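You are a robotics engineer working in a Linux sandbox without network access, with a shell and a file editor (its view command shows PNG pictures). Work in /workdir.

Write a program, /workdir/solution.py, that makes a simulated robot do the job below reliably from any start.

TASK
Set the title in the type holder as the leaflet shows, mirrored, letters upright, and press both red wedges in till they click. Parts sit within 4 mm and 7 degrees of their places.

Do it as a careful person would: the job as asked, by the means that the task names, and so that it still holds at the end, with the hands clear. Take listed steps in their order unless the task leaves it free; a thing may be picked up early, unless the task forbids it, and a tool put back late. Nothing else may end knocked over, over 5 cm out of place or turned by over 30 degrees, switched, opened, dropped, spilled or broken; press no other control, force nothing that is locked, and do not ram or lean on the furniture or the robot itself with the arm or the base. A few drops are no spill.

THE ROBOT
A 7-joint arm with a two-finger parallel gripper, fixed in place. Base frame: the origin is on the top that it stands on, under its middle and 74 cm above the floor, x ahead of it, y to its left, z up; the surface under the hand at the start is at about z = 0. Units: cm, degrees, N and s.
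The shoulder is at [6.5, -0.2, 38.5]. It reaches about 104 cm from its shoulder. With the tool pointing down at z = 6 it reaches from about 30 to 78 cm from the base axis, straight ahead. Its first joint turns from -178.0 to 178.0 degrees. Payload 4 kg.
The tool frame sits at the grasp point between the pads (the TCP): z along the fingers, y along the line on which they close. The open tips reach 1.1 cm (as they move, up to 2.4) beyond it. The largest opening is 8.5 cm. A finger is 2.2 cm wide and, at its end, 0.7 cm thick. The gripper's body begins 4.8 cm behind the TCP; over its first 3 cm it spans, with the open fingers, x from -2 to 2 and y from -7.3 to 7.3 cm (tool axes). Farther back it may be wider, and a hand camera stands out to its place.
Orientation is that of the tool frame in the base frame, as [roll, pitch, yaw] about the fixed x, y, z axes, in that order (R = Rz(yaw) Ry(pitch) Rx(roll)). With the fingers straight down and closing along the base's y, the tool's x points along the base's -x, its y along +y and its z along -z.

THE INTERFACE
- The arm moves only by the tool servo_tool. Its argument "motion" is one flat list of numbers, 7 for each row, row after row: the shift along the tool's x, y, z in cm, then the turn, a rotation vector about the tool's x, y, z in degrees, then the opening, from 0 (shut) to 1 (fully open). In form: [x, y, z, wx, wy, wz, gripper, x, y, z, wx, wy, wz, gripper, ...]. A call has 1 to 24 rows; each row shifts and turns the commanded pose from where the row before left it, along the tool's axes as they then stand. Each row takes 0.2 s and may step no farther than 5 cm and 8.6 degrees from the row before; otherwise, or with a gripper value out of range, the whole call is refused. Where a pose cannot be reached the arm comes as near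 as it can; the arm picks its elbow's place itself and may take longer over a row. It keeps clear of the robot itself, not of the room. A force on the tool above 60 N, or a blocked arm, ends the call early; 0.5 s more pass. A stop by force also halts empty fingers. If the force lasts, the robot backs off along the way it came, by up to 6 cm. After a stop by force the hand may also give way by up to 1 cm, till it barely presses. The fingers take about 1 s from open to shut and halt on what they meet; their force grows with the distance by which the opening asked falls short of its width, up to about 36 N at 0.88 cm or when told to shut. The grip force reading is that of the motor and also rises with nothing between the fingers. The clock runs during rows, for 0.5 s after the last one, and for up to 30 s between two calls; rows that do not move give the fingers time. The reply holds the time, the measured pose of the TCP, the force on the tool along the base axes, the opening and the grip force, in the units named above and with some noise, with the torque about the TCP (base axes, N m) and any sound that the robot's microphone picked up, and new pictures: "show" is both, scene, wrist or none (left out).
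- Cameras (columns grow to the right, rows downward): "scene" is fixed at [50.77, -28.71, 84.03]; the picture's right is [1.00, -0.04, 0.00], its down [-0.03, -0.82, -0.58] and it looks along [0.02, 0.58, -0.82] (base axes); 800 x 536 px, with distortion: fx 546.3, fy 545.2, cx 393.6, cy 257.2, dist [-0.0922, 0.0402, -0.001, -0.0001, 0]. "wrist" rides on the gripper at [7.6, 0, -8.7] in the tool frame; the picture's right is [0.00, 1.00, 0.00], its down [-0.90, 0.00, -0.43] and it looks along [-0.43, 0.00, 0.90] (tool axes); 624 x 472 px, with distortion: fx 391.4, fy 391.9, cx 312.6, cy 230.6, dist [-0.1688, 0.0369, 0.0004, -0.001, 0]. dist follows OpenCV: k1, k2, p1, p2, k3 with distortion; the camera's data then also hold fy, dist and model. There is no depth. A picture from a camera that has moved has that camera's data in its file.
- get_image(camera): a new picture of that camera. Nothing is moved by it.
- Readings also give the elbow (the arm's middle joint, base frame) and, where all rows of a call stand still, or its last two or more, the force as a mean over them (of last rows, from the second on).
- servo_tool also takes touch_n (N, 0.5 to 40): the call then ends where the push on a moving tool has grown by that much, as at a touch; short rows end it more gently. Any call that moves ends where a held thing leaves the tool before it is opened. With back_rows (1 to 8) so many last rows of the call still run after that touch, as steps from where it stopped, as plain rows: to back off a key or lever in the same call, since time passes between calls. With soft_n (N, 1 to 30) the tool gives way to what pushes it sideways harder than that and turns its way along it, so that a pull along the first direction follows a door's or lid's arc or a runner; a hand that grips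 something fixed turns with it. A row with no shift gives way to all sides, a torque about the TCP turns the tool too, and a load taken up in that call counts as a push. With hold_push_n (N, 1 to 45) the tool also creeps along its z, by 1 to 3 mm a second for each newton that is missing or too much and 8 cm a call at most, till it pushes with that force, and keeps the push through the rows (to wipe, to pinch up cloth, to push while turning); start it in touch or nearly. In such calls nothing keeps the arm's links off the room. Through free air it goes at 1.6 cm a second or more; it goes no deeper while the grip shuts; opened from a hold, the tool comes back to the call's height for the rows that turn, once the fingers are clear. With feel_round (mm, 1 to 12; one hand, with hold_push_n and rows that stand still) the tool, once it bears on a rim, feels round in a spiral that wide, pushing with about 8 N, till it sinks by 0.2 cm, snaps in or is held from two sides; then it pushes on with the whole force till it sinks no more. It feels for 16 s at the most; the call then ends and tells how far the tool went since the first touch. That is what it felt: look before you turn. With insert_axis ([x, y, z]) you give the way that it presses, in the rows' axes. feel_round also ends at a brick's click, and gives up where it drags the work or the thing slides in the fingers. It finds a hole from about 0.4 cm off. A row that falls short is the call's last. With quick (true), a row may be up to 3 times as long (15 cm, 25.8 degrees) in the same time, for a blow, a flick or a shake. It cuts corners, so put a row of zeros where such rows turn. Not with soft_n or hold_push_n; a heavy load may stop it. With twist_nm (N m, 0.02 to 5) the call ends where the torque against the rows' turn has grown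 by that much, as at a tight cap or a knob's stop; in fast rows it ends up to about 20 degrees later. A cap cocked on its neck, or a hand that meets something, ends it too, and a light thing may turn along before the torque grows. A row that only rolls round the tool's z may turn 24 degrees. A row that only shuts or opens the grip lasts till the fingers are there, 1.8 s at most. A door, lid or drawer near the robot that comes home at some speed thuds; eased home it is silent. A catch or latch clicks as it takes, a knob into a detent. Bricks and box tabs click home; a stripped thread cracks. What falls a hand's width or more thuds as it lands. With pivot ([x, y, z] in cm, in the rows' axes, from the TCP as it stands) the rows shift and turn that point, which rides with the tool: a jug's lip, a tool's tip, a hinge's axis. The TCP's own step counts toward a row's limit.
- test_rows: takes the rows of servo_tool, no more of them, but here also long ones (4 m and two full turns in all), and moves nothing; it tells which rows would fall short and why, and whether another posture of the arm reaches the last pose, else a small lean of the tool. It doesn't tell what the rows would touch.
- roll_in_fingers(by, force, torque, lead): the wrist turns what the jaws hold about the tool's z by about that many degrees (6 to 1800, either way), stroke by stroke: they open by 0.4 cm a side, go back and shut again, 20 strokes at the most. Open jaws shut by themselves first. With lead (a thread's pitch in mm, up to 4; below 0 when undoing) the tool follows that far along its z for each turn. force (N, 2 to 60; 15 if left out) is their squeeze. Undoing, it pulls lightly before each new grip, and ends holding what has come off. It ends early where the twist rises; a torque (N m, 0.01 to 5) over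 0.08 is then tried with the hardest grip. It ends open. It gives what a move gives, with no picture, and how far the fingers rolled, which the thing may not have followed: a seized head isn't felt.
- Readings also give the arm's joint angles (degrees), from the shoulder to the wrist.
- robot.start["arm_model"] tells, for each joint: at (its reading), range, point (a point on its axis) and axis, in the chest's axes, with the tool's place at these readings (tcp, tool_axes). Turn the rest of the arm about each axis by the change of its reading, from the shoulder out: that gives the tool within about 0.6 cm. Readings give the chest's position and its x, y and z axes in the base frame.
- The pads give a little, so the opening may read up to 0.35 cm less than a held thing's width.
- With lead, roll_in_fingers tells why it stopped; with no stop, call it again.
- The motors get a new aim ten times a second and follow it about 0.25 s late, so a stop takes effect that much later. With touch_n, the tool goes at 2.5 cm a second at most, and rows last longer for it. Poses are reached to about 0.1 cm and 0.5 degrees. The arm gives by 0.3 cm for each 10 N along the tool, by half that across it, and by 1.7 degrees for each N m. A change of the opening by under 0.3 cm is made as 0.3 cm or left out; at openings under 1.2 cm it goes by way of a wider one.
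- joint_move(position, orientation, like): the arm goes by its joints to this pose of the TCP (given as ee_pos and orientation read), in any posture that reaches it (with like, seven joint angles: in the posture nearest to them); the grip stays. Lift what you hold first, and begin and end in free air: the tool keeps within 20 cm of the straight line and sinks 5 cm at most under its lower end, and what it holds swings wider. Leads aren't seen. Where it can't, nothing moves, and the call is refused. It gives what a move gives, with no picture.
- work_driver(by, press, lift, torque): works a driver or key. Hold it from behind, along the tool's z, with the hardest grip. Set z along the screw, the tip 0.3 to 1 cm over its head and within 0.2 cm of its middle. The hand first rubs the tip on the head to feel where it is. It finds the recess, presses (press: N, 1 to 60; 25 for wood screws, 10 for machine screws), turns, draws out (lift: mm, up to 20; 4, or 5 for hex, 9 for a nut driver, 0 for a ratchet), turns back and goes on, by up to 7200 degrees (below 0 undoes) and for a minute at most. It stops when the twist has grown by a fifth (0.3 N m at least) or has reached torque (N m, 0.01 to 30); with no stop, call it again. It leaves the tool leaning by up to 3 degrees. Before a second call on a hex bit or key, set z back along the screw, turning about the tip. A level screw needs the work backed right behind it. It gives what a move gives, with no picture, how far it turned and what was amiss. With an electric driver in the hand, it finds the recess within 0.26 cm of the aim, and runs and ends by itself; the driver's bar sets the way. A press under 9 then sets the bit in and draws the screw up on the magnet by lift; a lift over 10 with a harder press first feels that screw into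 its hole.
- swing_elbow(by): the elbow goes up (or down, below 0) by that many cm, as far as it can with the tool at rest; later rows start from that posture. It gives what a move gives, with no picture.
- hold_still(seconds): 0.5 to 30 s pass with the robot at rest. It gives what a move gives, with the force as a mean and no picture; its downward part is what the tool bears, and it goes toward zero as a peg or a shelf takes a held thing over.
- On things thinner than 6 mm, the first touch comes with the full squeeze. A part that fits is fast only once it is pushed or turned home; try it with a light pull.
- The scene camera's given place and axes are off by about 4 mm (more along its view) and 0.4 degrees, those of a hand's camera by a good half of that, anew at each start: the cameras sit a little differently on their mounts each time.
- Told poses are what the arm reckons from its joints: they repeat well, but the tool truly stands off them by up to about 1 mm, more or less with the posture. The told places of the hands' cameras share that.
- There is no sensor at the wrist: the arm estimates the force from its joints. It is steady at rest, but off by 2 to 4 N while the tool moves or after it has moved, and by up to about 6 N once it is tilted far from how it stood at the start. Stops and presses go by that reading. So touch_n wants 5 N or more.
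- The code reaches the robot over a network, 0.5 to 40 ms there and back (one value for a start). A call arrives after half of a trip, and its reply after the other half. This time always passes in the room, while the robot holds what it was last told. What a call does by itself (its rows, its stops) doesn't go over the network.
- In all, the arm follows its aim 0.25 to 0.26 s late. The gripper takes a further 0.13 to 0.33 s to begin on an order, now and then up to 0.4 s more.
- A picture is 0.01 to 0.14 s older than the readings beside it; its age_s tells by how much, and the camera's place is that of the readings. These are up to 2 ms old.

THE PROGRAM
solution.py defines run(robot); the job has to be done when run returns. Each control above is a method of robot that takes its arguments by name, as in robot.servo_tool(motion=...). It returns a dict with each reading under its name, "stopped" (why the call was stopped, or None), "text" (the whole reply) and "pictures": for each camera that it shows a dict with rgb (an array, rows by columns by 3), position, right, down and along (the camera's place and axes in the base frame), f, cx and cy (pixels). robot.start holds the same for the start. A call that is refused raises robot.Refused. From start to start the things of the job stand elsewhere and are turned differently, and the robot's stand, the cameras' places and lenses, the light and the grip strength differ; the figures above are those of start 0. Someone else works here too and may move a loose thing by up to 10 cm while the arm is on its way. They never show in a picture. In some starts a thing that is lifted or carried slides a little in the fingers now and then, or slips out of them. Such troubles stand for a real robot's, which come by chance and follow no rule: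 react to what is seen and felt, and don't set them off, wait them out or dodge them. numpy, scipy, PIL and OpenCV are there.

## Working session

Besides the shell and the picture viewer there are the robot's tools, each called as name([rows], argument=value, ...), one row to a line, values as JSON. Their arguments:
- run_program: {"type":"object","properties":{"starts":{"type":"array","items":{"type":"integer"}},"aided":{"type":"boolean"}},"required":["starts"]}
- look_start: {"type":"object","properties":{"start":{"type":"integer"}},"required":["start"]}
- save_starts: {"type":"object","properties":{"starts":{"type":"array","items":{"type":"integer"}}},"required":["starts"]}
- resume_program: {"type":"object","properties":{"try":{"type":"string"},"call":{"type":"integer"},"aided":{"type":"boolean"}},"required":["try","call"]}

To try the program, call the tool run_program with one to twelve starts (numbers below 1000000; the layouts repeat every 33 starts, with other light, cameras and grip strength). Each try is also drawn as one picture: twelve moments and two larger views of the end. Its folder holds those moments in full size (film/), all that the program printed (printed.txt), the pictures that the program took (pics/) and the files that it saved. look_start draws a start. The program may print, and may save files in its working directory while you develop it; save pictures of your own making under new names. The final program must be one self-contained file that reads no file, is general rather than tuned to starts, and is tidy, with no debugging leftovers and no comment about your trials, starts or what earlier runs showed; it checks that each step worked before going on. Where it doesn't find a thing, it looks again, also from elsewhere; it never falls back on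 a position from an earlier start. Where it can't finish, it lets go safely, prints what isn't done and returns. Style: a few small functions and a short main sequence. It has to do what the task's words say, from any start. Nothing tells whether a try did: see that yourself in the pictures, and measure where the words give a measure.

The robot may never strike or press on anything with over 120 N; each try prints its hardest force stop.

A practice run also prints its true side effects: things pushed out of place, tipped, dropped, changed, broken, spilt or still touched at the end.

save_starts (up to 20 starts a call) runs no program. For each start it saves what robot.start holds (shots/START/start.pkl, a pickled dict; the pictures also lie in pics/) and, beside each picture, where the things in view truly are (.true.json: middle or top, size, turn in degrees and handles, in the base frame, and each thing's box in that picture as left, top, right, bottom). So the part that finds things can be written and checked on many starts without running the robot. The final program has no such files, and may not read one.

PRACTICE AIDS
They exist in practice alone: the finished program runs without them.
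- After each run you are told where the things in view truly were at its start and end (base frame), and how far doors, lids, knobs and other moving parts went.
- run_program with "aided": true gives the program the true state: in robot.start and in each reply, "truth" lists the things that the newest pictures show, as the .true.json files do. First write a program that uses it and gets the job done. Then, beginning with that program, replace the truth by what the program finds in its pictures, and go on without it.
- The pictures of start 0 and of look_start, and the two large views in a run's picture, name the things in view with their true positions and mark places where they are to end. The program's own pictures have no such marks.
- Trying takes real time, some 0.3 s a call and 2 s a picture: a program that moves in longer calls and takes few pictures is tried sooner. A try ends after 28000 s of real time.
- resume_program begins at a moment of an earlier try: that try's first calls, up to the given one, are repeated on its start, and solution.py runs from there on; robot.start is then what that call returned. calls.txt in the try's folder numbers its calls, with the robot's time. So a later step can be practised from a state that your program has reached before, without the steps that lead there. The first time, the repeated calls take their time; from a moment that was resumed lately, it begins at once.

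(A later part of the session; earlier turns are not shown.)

```bash
cd /workdir && cat build.sh && ls && wc -l src/*.py && cat src/p1.py
```

```text
#!/bin/bash
cd /workdir; cat src/p1.py src/p2.py src/p3.py src/p4.py src/p5.py > dev/core.py
if [ "$1" = final ]; then cp dev/core.py solution.py; else cat dev/core.py src/dev.py $1 > solution.py; fi
python -c "import ast;ast.parse(open('solution.py').read())" && wc -l dev/core.py
build.sh
dev
pics
runs
shots
solution.py
src
start0
  102 src/dev.py
  368 src/p1.py
  156 src/p2.py
  193 src/p3.py
  302 src/p4.py
  334 src/p5.py
 1455 total
"""Sets MINUTES / 2026 in the type holder, as the leaflet shows, and locks each line with a wedge.

Lengths are in cm, angles in degrees, poses are 4 x 4 matrices in the base frame.
A piece's own axes: x along the line, y towards the top of its letter, z towards its face.
"""
from collections import namedtuple
from contextlib import suppress
from functools import cache, cached_property
from itertools import product
from operator import itemgetter

import cv2
import numpy as np
from scipy.spatial.transform import Rotation

# The mirrored faces: width of the type, then the outlines of its glyph in 0.1 mm.
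FACES = {
    "M": (2.2, "-97,75 -97,-75 -60,-75 -58,32 -15,-75 15,-75 58,32 60,-75 97,-75 97,75 43,75 0,-31 -43,75"),
    "I": (1.0, "-20,75 -20,-75 20,-75 20,75"),
    "N": (1.8, "80,75 35,75 -42,-33 -42,75 -80,75 -80,-75 -35,-75 42,33 42,-75 80,-75"),
    "U": (1.7, "-72,75 -72,-26 -64,-49 -42,-68 0,-75 42,-68 64,-49 72,-26 72,75 36,75 36,-22 25,-42 0,-48 "
               "-25,-42 -36,-22 -36,75"),
    "T": (1.6, "-69,75 -69,49 -18,49 -18,-75 18,-75 18,49 69,49 69,75"),
    "E": (1.5, "-58,75 -58,49 26,49 26,13 -51,13 -51,-13 26,-13 26,-49 -61,-49 -61,-75 61,-75 61,75"),
    "S": (1.4, "-20,73 -42,62 -51,38 -25,33 -7,50 16,49 22,30 10,20 -39,4 -54,-18 -52,-47 -32,-69 -5,-75 "
               "26,-72 47,-57 55,-33 29,-29 18,-45 -7,-49 -25,-40 -23,-21 41,4 51,26 45,56 23,73"),
    "R": (1.9, "-34,75 -66,62 -81,36 -73,6 -44,-15 -86,-75 -43,-75 -2,-19 42,-19 42,-75 83,-75 83,75",
               "-40,30 -26,46 42,48 42,8 -28,9"),
    "2": (1.2, "-25,72 -44,52 -44,18 13,-48 -48,-48 -48,-75 48,-75 46,-44 -11,17 -15,40 0,50 14,41 19,29 "
               "47,32 38,60 14,75"),
    "0": (1.4, "0,75 -34,67 -54,40 -59,0 -54,-40 -34,-67 0,-75 34,-67 54,-40 59,0 54,40 34,67",
               "0,51 17,42 23,10 20,-37 0,-51 -17,-42 -23,-10 -20,37"),
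    "6": (1.5, "-15,76 -45,65 -58,40 -25,36 -11,48 10,46 27,12 -6,23 -42,17 -62,-8 -61,-42 -36,-68 -2,-76 "
               "38,-66 61,-34 62,20 48,54 22,73", "-4,-2 17,-6 24,-26 10,-47 -14,-46 -26,-28 -21,-10"),
    "5": (1.1, "-35,75 -35,51 13,51 14,21 -12,25 -34,10 -42,-18 -35,-56 -10,-75 20,-71 37,-56 42,-34 19,-33 "
               "2,-50 -14,-36 -13,-9 2,0 19,-9 40,-8 36,75"),
}
LINES = ((2.7, [*"MINUTES", "wedge"]), (-2.3, ["spacer", *"2026", "spacer", "wedge"]))
SPARES = "R5"
SLOT_END, SLOT_HALF_WIDTH, SLOT_FLOOR, HOLDER_TOP = 6.475, 0.97, 1.4, 2.4
TRAY_FLOOR, TRAY_RIM = 0.5, 1.4
SHOULDER, UPPER_ARM, FOREARM, HAND, FINGERTIP = np.array([6, 0, 38.5]), 42.1, 31.4, 31.0, 2.38
EYE, GAZE = np.array([7.6, 0, -8.7]), np.array([-0.43, 0, 0.9])  # the hand's camera, in the tool's axes
TRAVEL, HIGH = 9.8, 36  # heights of the grasp point that clear the pieces, and the leaflet
POST = 85  # the bearing beyond which the post on the robot's stand is in the arm's way
RANDOM = np.random.default_rng(0)
inverse, best = np.linalg.inv, itemgetter(0)


# held: the piece in the tool's axes; hand: the tool in the piece's; widths: the least and most that it may measure.
Grasp = namedtuple("Grasp", "held hand opening widths goal")


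class Trouble(Exception):
    """A step did not go as planned."""


class GiveUp(Exception):
    """The job cannot be finished."""


# ---------------------------------------------------------------- geometry

def frame(x=0, y=0, z=0, rx=0, ry=0, rz=0):
    """The pose (or stack of poses) with this shift and rotation vector."""
    values = np.stack(np.broadcast_arrays(x, y, z, rx, ry, rz), -1).astype(float)
    flat = values.reshape(-1, 6)
    poses = np.tile(np.eye(4), (len(flat), 1, 1))
    poses[:, :3, 3] = flat[:, :3]
    poses[:, :3, :3] = Rotation.from_rotvec(flat[:, 3:], degrees=True).as_matrix()
    return poses.reshape(values.shape[:-1] + (4, 4))


def apply(poses, points):
    return points @ np.swapaxes(poses[..., :3, :3], -1, -2) + poses[..., None, :3, 3]


def grid(*axes):
    return np.stack(np.meshgrid(*axes, indexing="ij"), -1).reshape(-1, len(axes))


def wrap(angle):
    return (angle + 180) % 360 - 180


def bearing(vector):
    return np.degrees(np.arctan2(vector[1], vector[0]))


def apart(a, b):
    """Distance on the table between the origins of two poses."""
    return np.linalg.norm(a[..., :2, 3] - b[..., :2, 3], axis=-1)


def spots(centre, radius, step):
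    offsets = grid(*[np.arange(-radius, radius + step / 2, step)] * 2)
    return offsets[np.hypot(*offsets.T) <= radius] + centre[:2, 3]


def turned(places, z, yaws, stand=np.eye(4)):
    """Poses at each of these places with each of these yaws."""
    return (frame(places[:, :1], places[:, 1:], np.reshape(z, (-1, 1)), rz=yaws) @ stand).reshape(-1, 4, 4)


def distance(points, boxes):
    """How far each point keeps from the boxes, each a (pose, size); below 0 inside."""
    least = np.full(points.shape[:-1], np.inf)
    for pose, size in boxes:
        least = np.minimum(least, (np.abs(apply(inverse(pose), points)) - np.divide(size, 2)).max(-1))
    return least


def clearance(points, boxes):
    """How far each point keeps from the boxes and from the table."""
    return np.minimum(points[..., 2], distance(points, boxes))


def rectangle(x, y, half_x, half_y):
    return np.array([[-1, -1], [1, -1], [1, 1], [-1, 1]]) * [half_x, half_y] + [x, y]


def climb(score, spread, rounds=12, tries=120):
    """The step of about this spread that scores best, found by sampling ever more narrowly."""
    mean, shape = np.zeros(len(spread)), np.diag(np.square(spread, dtype=float))
    for _ in range(rounds):
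        steps = RANDOM.multivariate_normal(mean, shape, tries, method="eigh")
        good = steps[np.argsort(score(steps))[-tries // 8:]] - mean
        mean, shape = mean + good.mean(0), 0.25 * shape + 0.75 * good.T @ good / len(good)
    return mean


class Shape:
    """A box of one tint, with outlines on its top face, cut into short edges for matching."""

    def __init__(self, size, tint, outlines=(), step=0.5):
        self.size, self.tint, self.vivid = np.array(size, float), tint, 0.15 if tint == "metal" else 1
        self.corners = grid(*[(-half, half) for half in self.size / 2])
        sides = [(a, b, np.diag(np.sign(a))[a == b]) for a, b in product(self.corners, repeat=2)
                 if (a == b).sum() == 2 and (a <= b).all()]
        for outline in outlines:
            points = np.c_[outline, np.full(len(outline), size[2] / 2)]
            sides += [(a, b, [[0, 0, 1]] * 2) for a, b in zip(points, np.roll(points, 1, 0))]
        edges = []
        for a, b, normals in sides:
            cuts = np.linspace(a, b, int(np.linalg.norm(b - a) / step) + 2)
            edges += [(start, end, *normals) for start, end in zip(cuts, cuts[1:])]
        edges = np.array(edges, np.float32)
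        self.ends, self.normals = edges[:, :2], edges[:, 2:].swapaxes(0, 1)


HOLDER = Shape((17, 12, HOLDER_TOP), "grey", [rectangle(0, 5.4, 6, 0.35)] +
               [rectangle(0, y, SLOT_END, SLOT_HALF_WIDTH) for y, _ in LINES], 0.9)
LEAFLET = Shape((42, 30.6, 0.02), "paper", [rectangle(0, -1.2, 20, 4.5), rectangle(0, -1.2, 6.7, 13.4)], 3)


# ---------------------------------------------------------------- pictures

def ramp(values, low, high):
    return np.clip((values - low) / (high - low), 0, 1)


def blurred(image, sigma):
    return cv2.GaussianBlur(image, (0, 0), sigma) if sigma else image


class View:
    """A picture, the camera that took it, and maps of its edges and tints."""

    def __init__(self, picture, mount=np.eye(4), white=None):
        self.picture, self.maps = picture, {}
        self.told = frame(*picture["position"])
        axes = np.transpose([picture["right"], picture["down"], picture["along"]])
        self.told[:3, :3] = Rotation.from_matrix(axes).as_matrix()
        self.pose = self.told @ mount
        logs = np.log(blurred(picture["rgb"].astype(np.float32), 0.7) + 8)
        self.white = np.median(logs[logs.min(2) >= np.percentile(logs.min(2), 85)], 0) if white is None else white
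        self.logs = logs - (self.white - self.white.mean())
        self.free = np.ones(self.logs.shape[:2], np.float32)

    def cover(self, points):
        """Leaves out the part of the picture that a solid with these corners hides."""
        pixels = self.pixels(points)
        cv2.fillConvexPoly(self.free, cv2.convexHull(np.int32(np.c_[pixels.real, pixels.imag])), 0)

    def pixels(self, points, poses=np.eye(4)):
        """Where these points of a thing at these poses show, as column + 1j * row."""
        lens = self.picture
        local = apply((inverse(self.pose) @ poses).astype(np.float32), np.float32(points))
        depth = np.maximum(local[..., 2], 1)
        x, y = local[..., 0] / depth, local[..., 1] / depth
        k1, k2, p1, p2, k3 = map(float, lens["dist"])
        r2 = np.minimum(x * x + y * y, 1.5)
        gain = 1 + r2 * (k1 + r2 * (k2 + r2 * k3)) + 2 * (p1 * y + p2 * x)
        return (lens["cx"] + lens["f"] * (x * gain + p2 * r2)) + 1j * (lens["cy"] + lens["fy"] * (y * gain + p1 * r2))

    def scale(self, pose):
        """Pixels to the cm at this pose."""
        return self.picture["f"] / np.linalg.norm((self.pose - pose)[:3, 3])

    def read(self, name, pixels, blur=0):
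        if (name, blur) not in self.maps:
            self.maps[name, blur] = blurred(self.edges if name == "edges" else self.tint(name) * self.free, blur)
        image, block = self.maps[name, blur], np.resize(np.complex64(pixels), (pixels.size // 128 + 1, 128))
        interpolation = cv2.INTER_LINEAR if blur else cv2.INTER_CUBIC
        values = cv2.remap(image, block[..., None].view(np.float32), None, interpolation)
        return values.reshape(block.size, -1)[:pixels.size].reshape(pixels.shape + image.shape[2:])

    @cached_property
    def edges(self):
        """The gradient with its angle doubled, evened out so that faint edges count too."""
        across, down = (cv2.Sobel(self.logs, -1, *order, scale=1 / 8) for order in ((1, 0), (0, 1)))
        field = np.dstack([(across ** 2 - down ** 2).sum(2), 2 * (across * down).sum(2)])
        level = blurred((across ** 2 + down ** 2).sum(2), 2.5)
        return field * (self.free / (2.5 * level + 0.0015))[..., None]

    def tint(self, name):
        red, green, blue = np.moveaxis(blurred(self.logs, 0.8), 2, 0)
        cool, olive, light = blue - red, green - (red + blue) / 2, green - np.median(green)
        if name == "free":
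            return np.ones_like(green)
        if name == "detail":
            return np.hypot(*np.moveaxis(self.edges, 2, 0))
        if name == "light":
            return np.exp(self.logs[..., :2].mean(2))
        if name == "blue":
            return ramp(cool, 0.25, 0.5)
        if name == "red":
            return ramp(-olive, 0.18, 0.33) * ramp(-cool, 0.15, 0.45)
        if name == "brass":
            return ramp(olive, 0.09, 0.19)
        if name == "paper":
            return ramp(light, 0.1, 0.4) * ramp(cool, -0.45, -0.25)
        if name == "metal":
            not_tray = np.maximum(ramp(-cool, -0.75, -0.55), ramp(light, 0.3, 0.6))
            return ramp(cool, -0.15, 0.03) * not_tray * ramp(light, -0.7, -0.3)
        return ramp(cool, -0.2, 0) * ramp(-cool, -0.65, -0.45)  # grey


def match(views, shape, poses, blur=0, tinted=1):
    """How well the shape at each of these poses fits the edges and tints in the views."""
    if len(poses) > 3000:
        return np.concatenate([match(views, shape, part, blur, tinted) for part in np.array_split(poses, 2)])
    total = in_sight = 0
    for view in views:
        ends = view.pixels(shape.ends.reshape(-1, 3), poses)
        middle, way = (ends[:, 1::2] + ends[:, ::2]) / 2, ends[:, 1::2] - ends[:, ::2] + 1e-6
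        eye = np.float32((inverse(poses) @ view.pose)[:, :3, 3])
        first, second = (eye @ normals.T > (normals * shape.ends[:, 0]).sum(1) for normals in shape.normals)
        length, rim = np.abs(way) * (first | second) + 1e-6, np.abs(way) * (first ^ second) + 1e-6
        field, doubled = view.read("edges", middle, blur), way / way.conj()
        along = -(field[..., 0] * doubled.real + field[..., 1] * doubled.imag) * np.hypot(1, 0.8 * blur)
        total += np.average(along, 1, length)
        in_sight += np.average(view.read("free", middle, 0.7), 1, length)
        if tinted:
            centre = view.pixels(np.zeros((1, 3)), poses)
            core, inner, outer = (view.read(shape.tint, centre + (middle - centre) * scale, blur)
                                  for scale in (0.45, 0.85, 1.2))
            total += tinted * shape.vivid * np.average((core + inner) / 2 - outer, 1, rim)
    return total / np.maximum(in_sight, 0.45 * len(views))


def adjust(score, pose, spread, **effort):
    """The best scoring pose near this one; spread is along and about the base axes."""
    def moved(steps):
        poses = frame(*steps.T)
        poses[..., :3, :3] = poses[..., :3, :3] @ pose[:3, :3]
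        poses[..., :3, 3] += pose[:3, 3]
        return poses
    return moved(climb(lambda steps: score(moved(steps)), spread, **effort))


def remeasure(views, shape, pose, stages, doubt):
    """The pose at which a big thing's edges fit best; doubt is the price of shifting it by a cm."""
    old, reach = pose, np.linalg.norm(shape.size[:2]) / 2
    for blur, spread in stages:
        pose = adjust(lambda poses: match(views, shape, poses, blur, 0) - doubt * apart(poses, old) ** 2,
                      pose, spread * np.array([1, 1, 0, 0, 0, 60 / reach]), rounds=9)
    return pose


def search(views, shape, seeds, step, blur, keep=4):
    """(score, pose), the best first, after shifting and turning the most promising seeds on the table."""
    scores, found = match(views, shape, seeds, blur), []
    reach = np.linalg.norm(shape.size[:2]) / 2
    spread = np.array([step, step, 0, 0, 0, np.degrees(step / reach)]) / 2
    for _ in range(keep):
        pose = seeds[scores.argmax()]
        scores[np.abs(apply(seeds, shape.corners) - apply(pose, shape.corners)).max((1, 2)) < 2.5 * step] = -9
        pose = adjust(lambda poses: match(views, shape, poses, blur / 2), pose, spread, rounds=6)
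        pose = adjust(lambda poses: match(views, shape, poses, 0.7), pose, spread / 3, rounds=6)
        found.append((match(views, shape, pose[None], 0.7)[0], pose))
    return sorted(found, key=best, reverse=True)


def find_trays(views, centre, reach):
    """The blue tray floors within reach of the centre, as (pose, size), the largest first."""
    steps = np.arange(-reach, reach, 0.2)
    points = grid(steps + centre[0, 3], steps + centre[1, 3], [TRAY_FLOOR])
    blue = np.max([view.read("blue", view.pixels(points).reshape(len(steps), -1)) for view in views], 0)
    blue = cv2.morphologyEx(np.uint8(blue > 0.5), cv2.MORPH_CLOSE, np.ones((15, 15)))
    trays = []
    for contour in cv2.findContours(blue, cv2.RETR_EXTERNAL, cv2.CHAIN_APPROX_SIMPLE)[0]:
        (x, y), size, yaw = cv2.minAreaRect(np.float32(points[contour[:, 0] @ [1, len(steps)], :2]))
        if 11 < min(size) and max(size) < 26:
            trays.append((frame(x, y, rz=yaw), np.array(size)))
    return sorted(trays, key=lambda tray: -tray[1].prod())


def striped(views, pose):
    """How much more colour a holder at this pose shows along its stripe than along the opposite edge."""
    points = grid((-5.4, 5.4), np.arange(-5, 6), [HOLDER_TOP / 2])
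    plain, stripe = np.mean([view.read("grey", view.pixels(points, pose)).reshape(2, -1) for view in views], (0, 2))
    return plain - stripe


def find_holder(views, centre, radius):
    """(score, pose) of the holder; its stripe and slots tell which way round it is."""
    blur = 0.35 * views[0].scale(centre)
    pose = search(views, HOLDER, turned(spots(centre, radius, 1), HOLDER_TOP / 2, np.arange(0, 180, 6)), 1, blur)[0][1]
    both_ways = [pose @ frame(0, shift, rz=turn) for turn in (0, 180) for shift in (-0.4, 0, 0.4)]
    fits = [search(views, HOLDER, pose[None], 0.5, blur / 2, 1)[0] for pose in both_ways]
    return max(fits, key=lambda fit: fit[0] + 0.3 * striped(views, fit[1]))


def printed(views, poses):
    """The share of its nine pictures that show dark on paper, for a leaflet at each of these poses."""
    points = grid((-13.4, 0, 13.4), (-10.8, -1.8, 7.2), [0]) + grid((0, -5.7, 5.7), [0], [0])[:, None]
    shares = []
    for view in views:
        middle, left, right = (view.read("light", view.pixels(each, poses), 2) for each in points)
        shares.append(((middle > 1) & (np.maximum(left, right) > 1.2 * middle)).mean(-1))
    return np.max(shares, 0)


def find_leaflet(views, holder, trays):
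    """(score, pose) of the leaflet, which leans back on either side of the row of trays and faces it."""
    yaws = bearing((trays[0][0] - trays[1][0])[:, 3]) + grid((0, 180), range(-30, 31, 5)).sum(1)
    seeds = turned(spots(holder, 45, 1.5), 13.2, yaws, frame(rx=60))
    beside, _, ahead = (inverse(seeds) @ holder)[:, :3, 3].T
    seeds = seeds[(np.abs(beside) < 21) & (ahead > 8)]
    fits = search(views, LEAFLET, seeds[np.argsort(-printed(views, seeds))[:1500]], 2, 3, 8)
    return max(((score * printed(views, pose), pose) for score, pose in fits), key=best)


def find_red_spots(views, holder):
    """Places round the holder where something small and red lies, the nearest first."""
    places, found = spots(holder, 55, 0.5), []
    red = np.max([view.read("red", view.pixels(np.c_[places, np.ones(len(places))]), 2) for view in views], 0)
    while red.max() > 0.4 and len(found) < 6:
        near = np.hypot(*(places - places[red.argmax()]).T) < 3
        if red[near].mean() < 0.6:
            found.append(frame(*places[red.argmax()]))
        red[near] = 0
    return sorted(found, key=lambda spot: apart(spot, holder))


def calibrate(views, holder):
    """How the hand camera sits off its told place, and the holder's pose, from views all round it."""
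    values, units = np.zeros(9), np.array([1, 1, 1, 2, 2, 2, 1, 1, 3])

    def score(steps, blur):
        mounts, holders = frame(*steps[:, :6].T), holder @ frame(*steps[:, 6:8].T, rz=steps[:, 8])
        fits = [match([view], HOLDER, view.pose @ inverse(view.told @ mounts) @ holders, blur, 0) for view in views]
        return np.mean(fits, 0) - 0.002 * np.square(steps[:, :6]).sum(1)

    for blur, spread in ((5, 0.3), (2.5, 0.15), (1, 0.06), (0, 0.03)):
        values = values + climb(lambda steps: score(values + steps, blur), spread * units, 20, 200)
    return score(values[None], 0.7)[0], frame(*values[:6]), holder @ frame(*values[6:8], rz=values[8])
```

```bash
cd /workdir && cat src/p2.py src/p3.py
```

```text
# ---------------------------------------------------------------- pieces

# The six ways a box can rest: upright, on either x side, on either y side, face down.
STANDS = np.array([frame(), frame(ry=90), frame(ry=-90), frame(rz=90) @ frame(rx=90), frame(rz=90) @ frame(rx=-90),
                   frame(rx=180)])
FACE_HEIGHT = 1.44


class Piece:
    """One loose part: where it was last seen, whether that still holds, and whether its head end is known."""

    def __init__(self, name):
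        self.name, self.pose, self.trail = name, None, []
        self.known, self.headed, self.locked, self.tries = False, True, False, 0
        if name in FACES:
            self.shape = Shape((FACES[name][0], 1.8, 2.8), "brass")
        else:
            self.shape = Shape((1.4, 1.8, 3.4), "red") if name == "wedge" else Shape((2.95, 1.8, 2.5), "metal")
        self.size = self.shape.size

    def stand(self):
        """Index of the nearest way of resting, and whether it rests so without a tilt."""
        level = STANDS[:, 2, :3] @ self.pose[2, :3]
        return int(level.argmax()), bool(level.max() > 0.995)

    def upright(self):
        return self.stand() == (0, True)

    def stays_put(self):
        """Whether it has been found at the same place time and again."""
        return len(self.trail) > 2 and apart(np.array(self.trail[-3:]), self.pose).max() < 0.35

    def height(self, pose):
        return np.abs(pose[2, :3]) @ self.size


@cache
def glyph(name, scale):
    """The face of a type as a picture with this many pixels to the cm; rows run along its y."""
    outlines = [np.array([point.split(",") for point in text.split()], float) for text in FACES[name][1:]]
    pixels = np.round(np.maximum(np.abs(outlines[0]).max(0) + 8, 40) * scale / 50)
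    canvas = np.zeros(np.int32(pixels[::-1] * 8), np.float32)
    cv2.fillPoly(canvas, [np.int32(128 * (outline * scale / 100 + pixels / 2) - 8) for outline in outlines], 1, shift=4)
    return cv2.resize(blurred(canvas, 0.24 * scale), np.int32(pixels), interpolation=cv2.INTER_AREA)


def face_plane(rows, columns, scale):
    """The pixel centres of a picture that lies in the face of a type."""
    return grid([FACE_HEIGHT], *[(np.arange(count) - (count - 1) / 2) / scale for count in (rows, columns)])[:, ::-1]


def facing(view, poses, axis):
    """Cosine between an axis of a piece and the way to the camera; 0 where the piece is out of sight."""
    eye = (inverse(poses) @ view.pose)[:, :3, 3]
    in_sight = view.read("free", view.pixels(np.array([[0, 0, 1.4]]), poses))[:, 0] > 0.5
    return eye[:, axis] / np.linalg.norm(eye, axis=1) * in_sight


def likeness(views, name, poses):
    """Correlation of a glyph with what shows on the face, and the weight of the views that see it."""
    pattern, total, weights = glyph(name, 16), 0, 1e-6
    points, pattern = face_plane(*pattern.shape, 16), (pattern.ravel() - pattern.mean()) / pattern.std()
    for view in views:
        seen, weight = view.read("light", view.pixels(points, poses)), ramp(facing(view, poses, 2), 0.25, 0.55)
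        total += weight * (seen @ pattern) / len(pattern) / np.hypot(seen.std(1), 0.15 * seen.mean(1) + 1)
        weights += weight
    return total / weights, weights


def resemblance(views, name, pose):
    """How like this glyph a face is, where each view may be off by a millimetre; 1 is a good score."""
    near = pose @ frame(*spots(frame(), 0.12, 0.03).T)
    scores, weights = np.max([likeness([view], name, near) for view in views], 2).T
    return np.average(scores, weights=weights) / 0.9


def ribbing(views, poses):
    """Strength of the three ribs below a wedge's head, and the weight of the views that see them."""
    heights, total, weights = np.linspace(0.35, 1.4, 28), 0, 1e-6
    wave = np.hanning(len(heights)) * np.exp(2j * np.pi * heights / 0.275)
    for view, side in product(views, (-1, 1)):
        pixels = view.pixels(grid(np.linspace(-0.4, 0.4, 11), [0.92 * side], heights), poses)
        profile = np.log(view.read("light", pixels).clip(1)).reshape(len(poses), -1, len(heights)).mean(1)
        weight = ramp(side * facing(view, poses, 1), 0.25, 0.55)
        total += weight * np.abs(np.gradient(profile, axis=1) @ wave)
        weights += weight
    return total / weights, weights


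def face_seeds(view, name, centre, radius):
    """Rough poses of upright types round this centre, which also gives their height."""
    scale, seeds = 12, []
    count, pattern = int(2 * scale * (radius + 1.3)), glyph(name, scale)
    for yaw in range(0, 360, 10):
        pose = frame(*centre[:3, 3], rz=yaw)
        picture = view.read("light", view.pixels(face_plane(count, count, scale), pose).reshape(count, count))
        scores = cv2.matchTemplate(picture, pattern, cv2.TM_CCOEFF_NORMED)
        peaks = np.argwhere((scores > 0.6) & (scores == cv2.dilate(scores, np.ones((9, 9)))))
        seeds += list(pose @ frame(*((peaks - (np.array(scores.shape) - 1) / 2) / scale).T[::-1]))
    return np.reshape(seeds, (-1, 4, 4))


def refit(views, piece, pose, play=0.15):
    """(score, pose) of a piece that lies about as expected; 1 is a good score."""
    def settle(pose, *scores):
        for score, spread in zip(scores, (play, 0.04)):
            pose = adjust(score, pose, spread * np.array([1, 1, 0, 0, 0, 30]), rounds=7, tries=96)
        return pose

    shape, shift, upright = piece.shape, np.eye(4), pose[2, 2] > 0.995
    if upright and piece.name in FACES:
        pose = settle(pose, *[lambda poses: likeness(views, piece.name, poses)[0]] * 2)
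        return resemblance(views, piece.name, pose), pose
    if upright and abs(pose[2, 3] - piece.size[2] / 2 - SLOT_FLOOR) < 0.3:  # in a slot only its top shows
        shape, shift = Shape((*piece.size[:2], 0.4), shape.tint), frame(z=piece.size[2] / 2 - 0.2)
    pose = settle(pose, lambda poses: match(views, shape, poses @ shift, 2, 0.7),
                  lambda poses: match(views, shape, poses @ shift, 0.7, 0.3))
    return match(views, shape, pose[None] @ shift, 0.7, 0.3)[0] / 0.58, pose


def other_sides(pose):
    """The poses of a box that lies in line with this one, but with its edges swapped."""
    return pose @ np.array([*STANDS[[1, 3]], *(STANDS[[0, 1, 3]] @ frame(rz=90))])


def tilted_fits(views, shape, poses, blur):
    """(score, pose) of fits at any tilt, near these poses or tumbled about the first of them."""
    def settle(pose):
        for spread, fine in ((0.3, blur), (0.08, 0.7)):
            pose = adjust(lambda poses: match(views, shape, poses, fine), pose,
                          spread * np.array([1, 1, 1, 50, 50, 50]), rounds=12, tries=160)
        return match(views, shape, pose[None], 0.7)[0], pose

    tumbled = frame(*RANDOM.normal(poses[0][:3, 3], 0.3, (6000, 3)).T)
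    tumbled[:, :3, :3] = Rotation.from_quat(RANDOM.normal(size=(len(tumbled), 4))).as_matrix()
    fits = [settle(pose) for pose in [*poses, *tumbled[np.argsort(-match(views, shape, tumbled, blur))[:5]]]]
    return fits + [settle(pose) for pose in other_sides(max(fits, key=best)[1])]


def way_round(views, piece, pose, expected):
    """The pose, of those that fill the same box, that its markings bear out, and whether they show its head."""
    turns = range(0, 360, 90 if abs(piece.size[0] - piece.size[1]) < 0.35 else 180)
    poses = np.array([pose @ frame(rx=over) @ frame(rz=turn) for over in (0, 180) for turn in turns])
    if piece.name in FACES:
        strength, weight = likeness(views, piece.name, poses)
        marks = (strength - 0.35) * np.minimum(weight, 1)
    elif piece.name == "wedge":
        strength, weight = ribbing(views, poses)
        marks = (strength - strength.mean()) / (strength.mean() + 0.02) * np.minimum(weight, 1) / 2
    else:
        marks = poses[:, 2, 2]
    trust = 0.001 if piece.name == "S" else 0.02  # an S differs only slightly from itself turned round
    choice = np.argmax(marks + trust * (poses * expected)[:, :3, :3].sum((1, 2)))
    return poses[choice], piece.name == "spacer" or bool(np.ptp(marks.reshape(2, -1).max(1)) > 0.25)


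# ---------------------------------------------------------------- the arm

def tool(stances):
    """Tool poses of stances: x, y, z, the bearing of the camera's side, and a lean that raises the camera."""
    x, y, z, yaw, lean = np.moveaxis(np.asarray(stances, float), -1, 0)
    return frame(x, y, z, rz=yaw) @ frame(rx=180) @ frame(ry=lean)


def stance_of(pose, twist=0):
    """The stance of a tool pose, with the wrist wound by about this twist."""
    ahead = bearing(pose[:3, 3] - SHOULDER) + twist
    lean = np.degrees(np.arctan2(pose[2, 0], -pose[2, 2]))
    return np.array([*pose[:3, 3], ahead + wrap(bearing(pose[:, 1]) + 90 - ahead), lean])


def plain_stance(ahead):
    """The easiest stance at this bearing, high above everything."""
    return np.array([*(SHOULDER + frame(rz=ahead)[:3, 0] * 48)[:2], HIGH, ahead, 0])


def forearm_of(poses):
    """The wrist's place and the way from the elbow to it at these tool poses, with the elbow up."""
    wrist = poses[..., :3, 3] - HAND * poses[..., :3, 2]
    x, y, z = np.moveaxis(wrist - SHOULDER, -1, 0)
    span, swing = np.sqrt(x * x + y * y + z * z), np.arctan2(y, x)
    bend = np.arccos(np.clip((span ** 2 + FOREARM ** 2 - UPPER_ARM ** 2) / (2 * span * FOREARM), -1, 1))
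    slope = np.arctan2(z, np.hypot(x, y)) - bend
    return wrist, np.stack([np.cos(slope) * np.cos(swing), np.cos(slope) * np.sin(swing), np.sin(slope)], -1)


def strain(stances):
    """How awkward each stance is for the arm; infinite out of reach."""
    poses = tool(stances)
    wrist, forearm = forearm_of(poses)
    span = np.linalg.norm(wrist - SHOULDER, axis=-1)
    flex = np.degrees(np.arccos(np.clip((forearm * poses[..., :3, 2]).sum(-1), -1, 1)))
    swing = bearing((wrist - SHOULDER).T)
    twist = np.abs(np.asarray(stances)[..., 3] - swing)
    folded_back = (poses[..., 2, 2] > forearm[..., 2] - 0.05) * ramp(-flex, -45, -25)
    overhead = ramp(-np.linalg.norm((wrist - SHOULDER)[..., :2], axis=-1), -26, -12)
    cost = ramp(np.abs(span - 50), 19, 23) + ramp(flex, 85, 110) + 2 * ramp(twist, 120, 190) ** 2
    cost += folded_back + 3 * overhead + 2 * ramp(swing, POST, POST + 30)
    return np.where((span > 25.5) & (span < 72.7) & (flex < 110) & (twist < 195), cost, np.inf)


def finger_blocks(opening):
    """(low corner, high corner) of the blocks that make up both fingers, in the tool's axes."""
    tip, inner = np.interp(opening, (3, 5.5, 8.5), (FINGERTIP, 2.05, 1.1)), opening / 2
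    blocks = [(1.1, inner, inner + 0.7, tip - 0.9, tip), (1.1, inner, inner + 1.3, tip - 4, tip - 0.9),
              (1.9, inner - 0.3, min(inner + 4.2, 7.3), tip - 7.5, tip - 4.2)]
    return [((-x, side * near, back), (x, side * far, front))
            for x, near, far, back, front in blocks for side in (-1, 1)]


@cache
def hand_points(*openings):
    """Points all over the fingers at these openings, the gripper's body, the wrist and the camera."""
    blocks = [block for opening in openings for block in finger_blocks(opening)]
    fingers = [grid(np.linspace(a[0], b[0], 7), (a[1], b[1]), np.linspace(a[2], b[2], 3)) for a, b in blocks]
    body = grid((-4.2, 0, 4.2), (-4.2, 0, 4.2), (-9, -14, -19, -24, -29, -34))
    cameras = grid((-8, 6, 8.5, 10.5), (-2.2, 2.2), (-8, -12.5)), grid([8.5], (-4.6, 0, 4.6), (-15, -21))
    return np.vstack([*fingers, body, *cameras])


def in_between(stances, pace):
    """The stances, one for each row, along straight legs through these."""
    rows = []
    for a, b in zip(stances, stances[1:]):
        count = int(max(np.linalg.norm((b - a)[:3]) / pace, np.linalg.norm((b - a)[3:]) / 7.5)) + 1
        rows += list(np.linspace(a, b, count + 1)[1:])
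    return np.array(rows)


class Arm:
    """Moves the tool from stance to stance, works the fingers and takes the hand camera's pictures."""

    def __init__(self, robot):
        self.robot, self.reply = robot, robot.start
        self.opening, self.held, self.clicked = 8.5, None, False
        self.mount, self.white = np.eye(4), None  # how the hand's camera sits, and its colour cast
        self.stance = stance_of(self.pose(), self.reply["joint angles"][6])

    def pose(self):
        pose = frame(*self.reply["ee_pos"])
        pose[:3, :3] = Rotation.from_euler("xyz", self.reply["orientation"], degrees=True).as_matrix()
        return pose

    def twist(self):
        return self.stance[3] - bearing(self.stance[:3] - SHOULDER)

    def flipped(self):
        """Whether the shoulder or the wrist has gone over into its awkward posture."""
        joints = self.reply["joint angles"]
        return abs(joints[2]) > 90 or abs(joints[4]) > 110

    def raised(self, stance):
        """This stance, at least so high that the fingers and what they hold clear the pieces."""
        height = TRAVEL if self.held is None else TRAVEL + max(self.held[2, 3] - FINGERTIP, 0)
        return np.r_[stance[:2], max(stance[2], height), stance[3:]]

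    def handiest(self, poses):
        """Of these tool poses, the stance that is easiest to take up from here."""
        return min(map(stance_of, poses), key=lambda stance: abs(stance[3] - self.stance[3]) / 200 + strain(stance))

    def rows(self, stances):
        poses = np.concatenate([self.pose()[None], tool(stances)])
        steps = inverse(poses[:-1]) @ poses[1:]
        turns = Rotation.from_matrix(steps[:, :3, :3]).as_rotvec(degrees=True)
        return np.c_[steps[:, :3, 3], turns, np.full(len(steps), self.opening / 8.5)]

    def straight(self, count, step=0):
        """Rows that each go this far along the fingers."""
        return np.tile([0, 0, step, 0, 0, 0, self.opening / 8.5], (count, 1))

    def send(self, rows, **options):
        """Runs the rows and tells why they were stopped, if they were."""
        self.reply = self.robot.servo_tool(motion=np.ravel(rows).tolist(), **{"show": "none", **options})
        self.stance = stance_of(self.pose(), self.twist())
        self.clicked |= "snap" in str(self.reply.get("heard"))
        if self.held is not None and self.reply["grip_width"] < 0.4:
            raise Trouble("it slipped out of the fingers")
        return self.reply["stopped"]

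    def go(self, *stances, pace=4.0, touch=None):
        """Moves through the stances; with touch (N) it stops at a contact, and tells whether there was one."""
        path = in_between([self.stance, *stances], pace)
        rows = np.vstack([self.rows(path), self.straight(1)])
        for first in range(0, len(rows), 24):
            self.stance = path[min(first + 12, len(path) - 1)]
            stopped = self.send(rows[first:first + 24], **({"touch_n": touch} if touch else {}))
            if touch and stopped and "as was asked" in stopped:
                return True
            if stopped:
                raise Trouble(stopped)
        if np.linalg.norm((self.stance - stances[-1]) / (1, 1, 1, 4, 4)) > 1:
            raise Trouble("the arm fell short of its aim")
        return False

    def can_follow(self, stances):
        path = in_between([self.stance, *stances], 4)
        path = path[np.unique(np.linspace(0, len(path) - 1, 24).astype(int))]
        return not self.robot.test_rows(motion=self.rows(path).ravel().tolist()).get("would fall short")

    def rise(self):
        if self.raised(self.stance)[2] > self.stance[2] + 0.3:
            self.go(self.raised(self.stance), pace=2)

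    def grip(self, opening):
        """Sets the fingers and returns the width that they reach."""
        self.opening = opening
        self.send(self.straight(1))
        self.send(self.straight(2))
        return self.reply["grip_width"]

    def lift_elbow(self):
        """Brings the elbow back up where it has swung out to the side; tells whether it is fairly high."""
        wrist, forearm = forearm_of(self.pose())
        top = (wrist - FOREARM * forearm)[2]
        for _ in range(2):
            sag = top - self.reply["elbow"][2]
            if sag > 4:
                with suppress(self.robot.Refused):
                    self.reply = self.robot.swing_elbow(by=float(min(2 * sag, 30)))
        return self.reply["elbow"][2] > top - 8

    def unwind(self, ahead):
        """Goes high up at this bearing, into the arm's plain posture."""
        for ease in (0, 20, 20):
            x, y, z, yaw, lean = self.stance
            with suppress(Trouble):
                self.go(np.array([x, y, max(HIGH, z), yaw - ease * np.sign(self.reply["joint angles"][6]), lean]))
            if self.stance[2] > HIGH - 8:
                break
            self.lift_elbow()
        else:
            raise Trouble("the arm cannot rise from where it is")
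        here, ahead = np.minimum((bearing(self.stance[:3] - SHOULDER), ahead), POST)
        for heading in np.linspace(here, ahead, int(abs(ahead - here) / 70) + 2):
            pose = tool(plain_stance(heading))
            with suppress(self.robot.Refused):
                self.reply = self.robot.joint_move(
                    position=pose[:3, 3].tolist(), like=[float(heading), 26, 0, 84, 0, 70, 0],
                    orientation=Rotation.from_matrix(pose[:3, :3]).as_euler("xyz", degrees=True).tolist())
                self.stance = stance_of(self.pose())

    def look(self):
        self.send(self.straight(1), show="wrist")
        view = View(self.reply["pictures"]["wrist"], self.mount, self.white)
        for low, high in finger_blocks(self.reply["grip_width"]):
            view.cover(apply(self.pose(), grid(*zip(low, high))))
        return view
```

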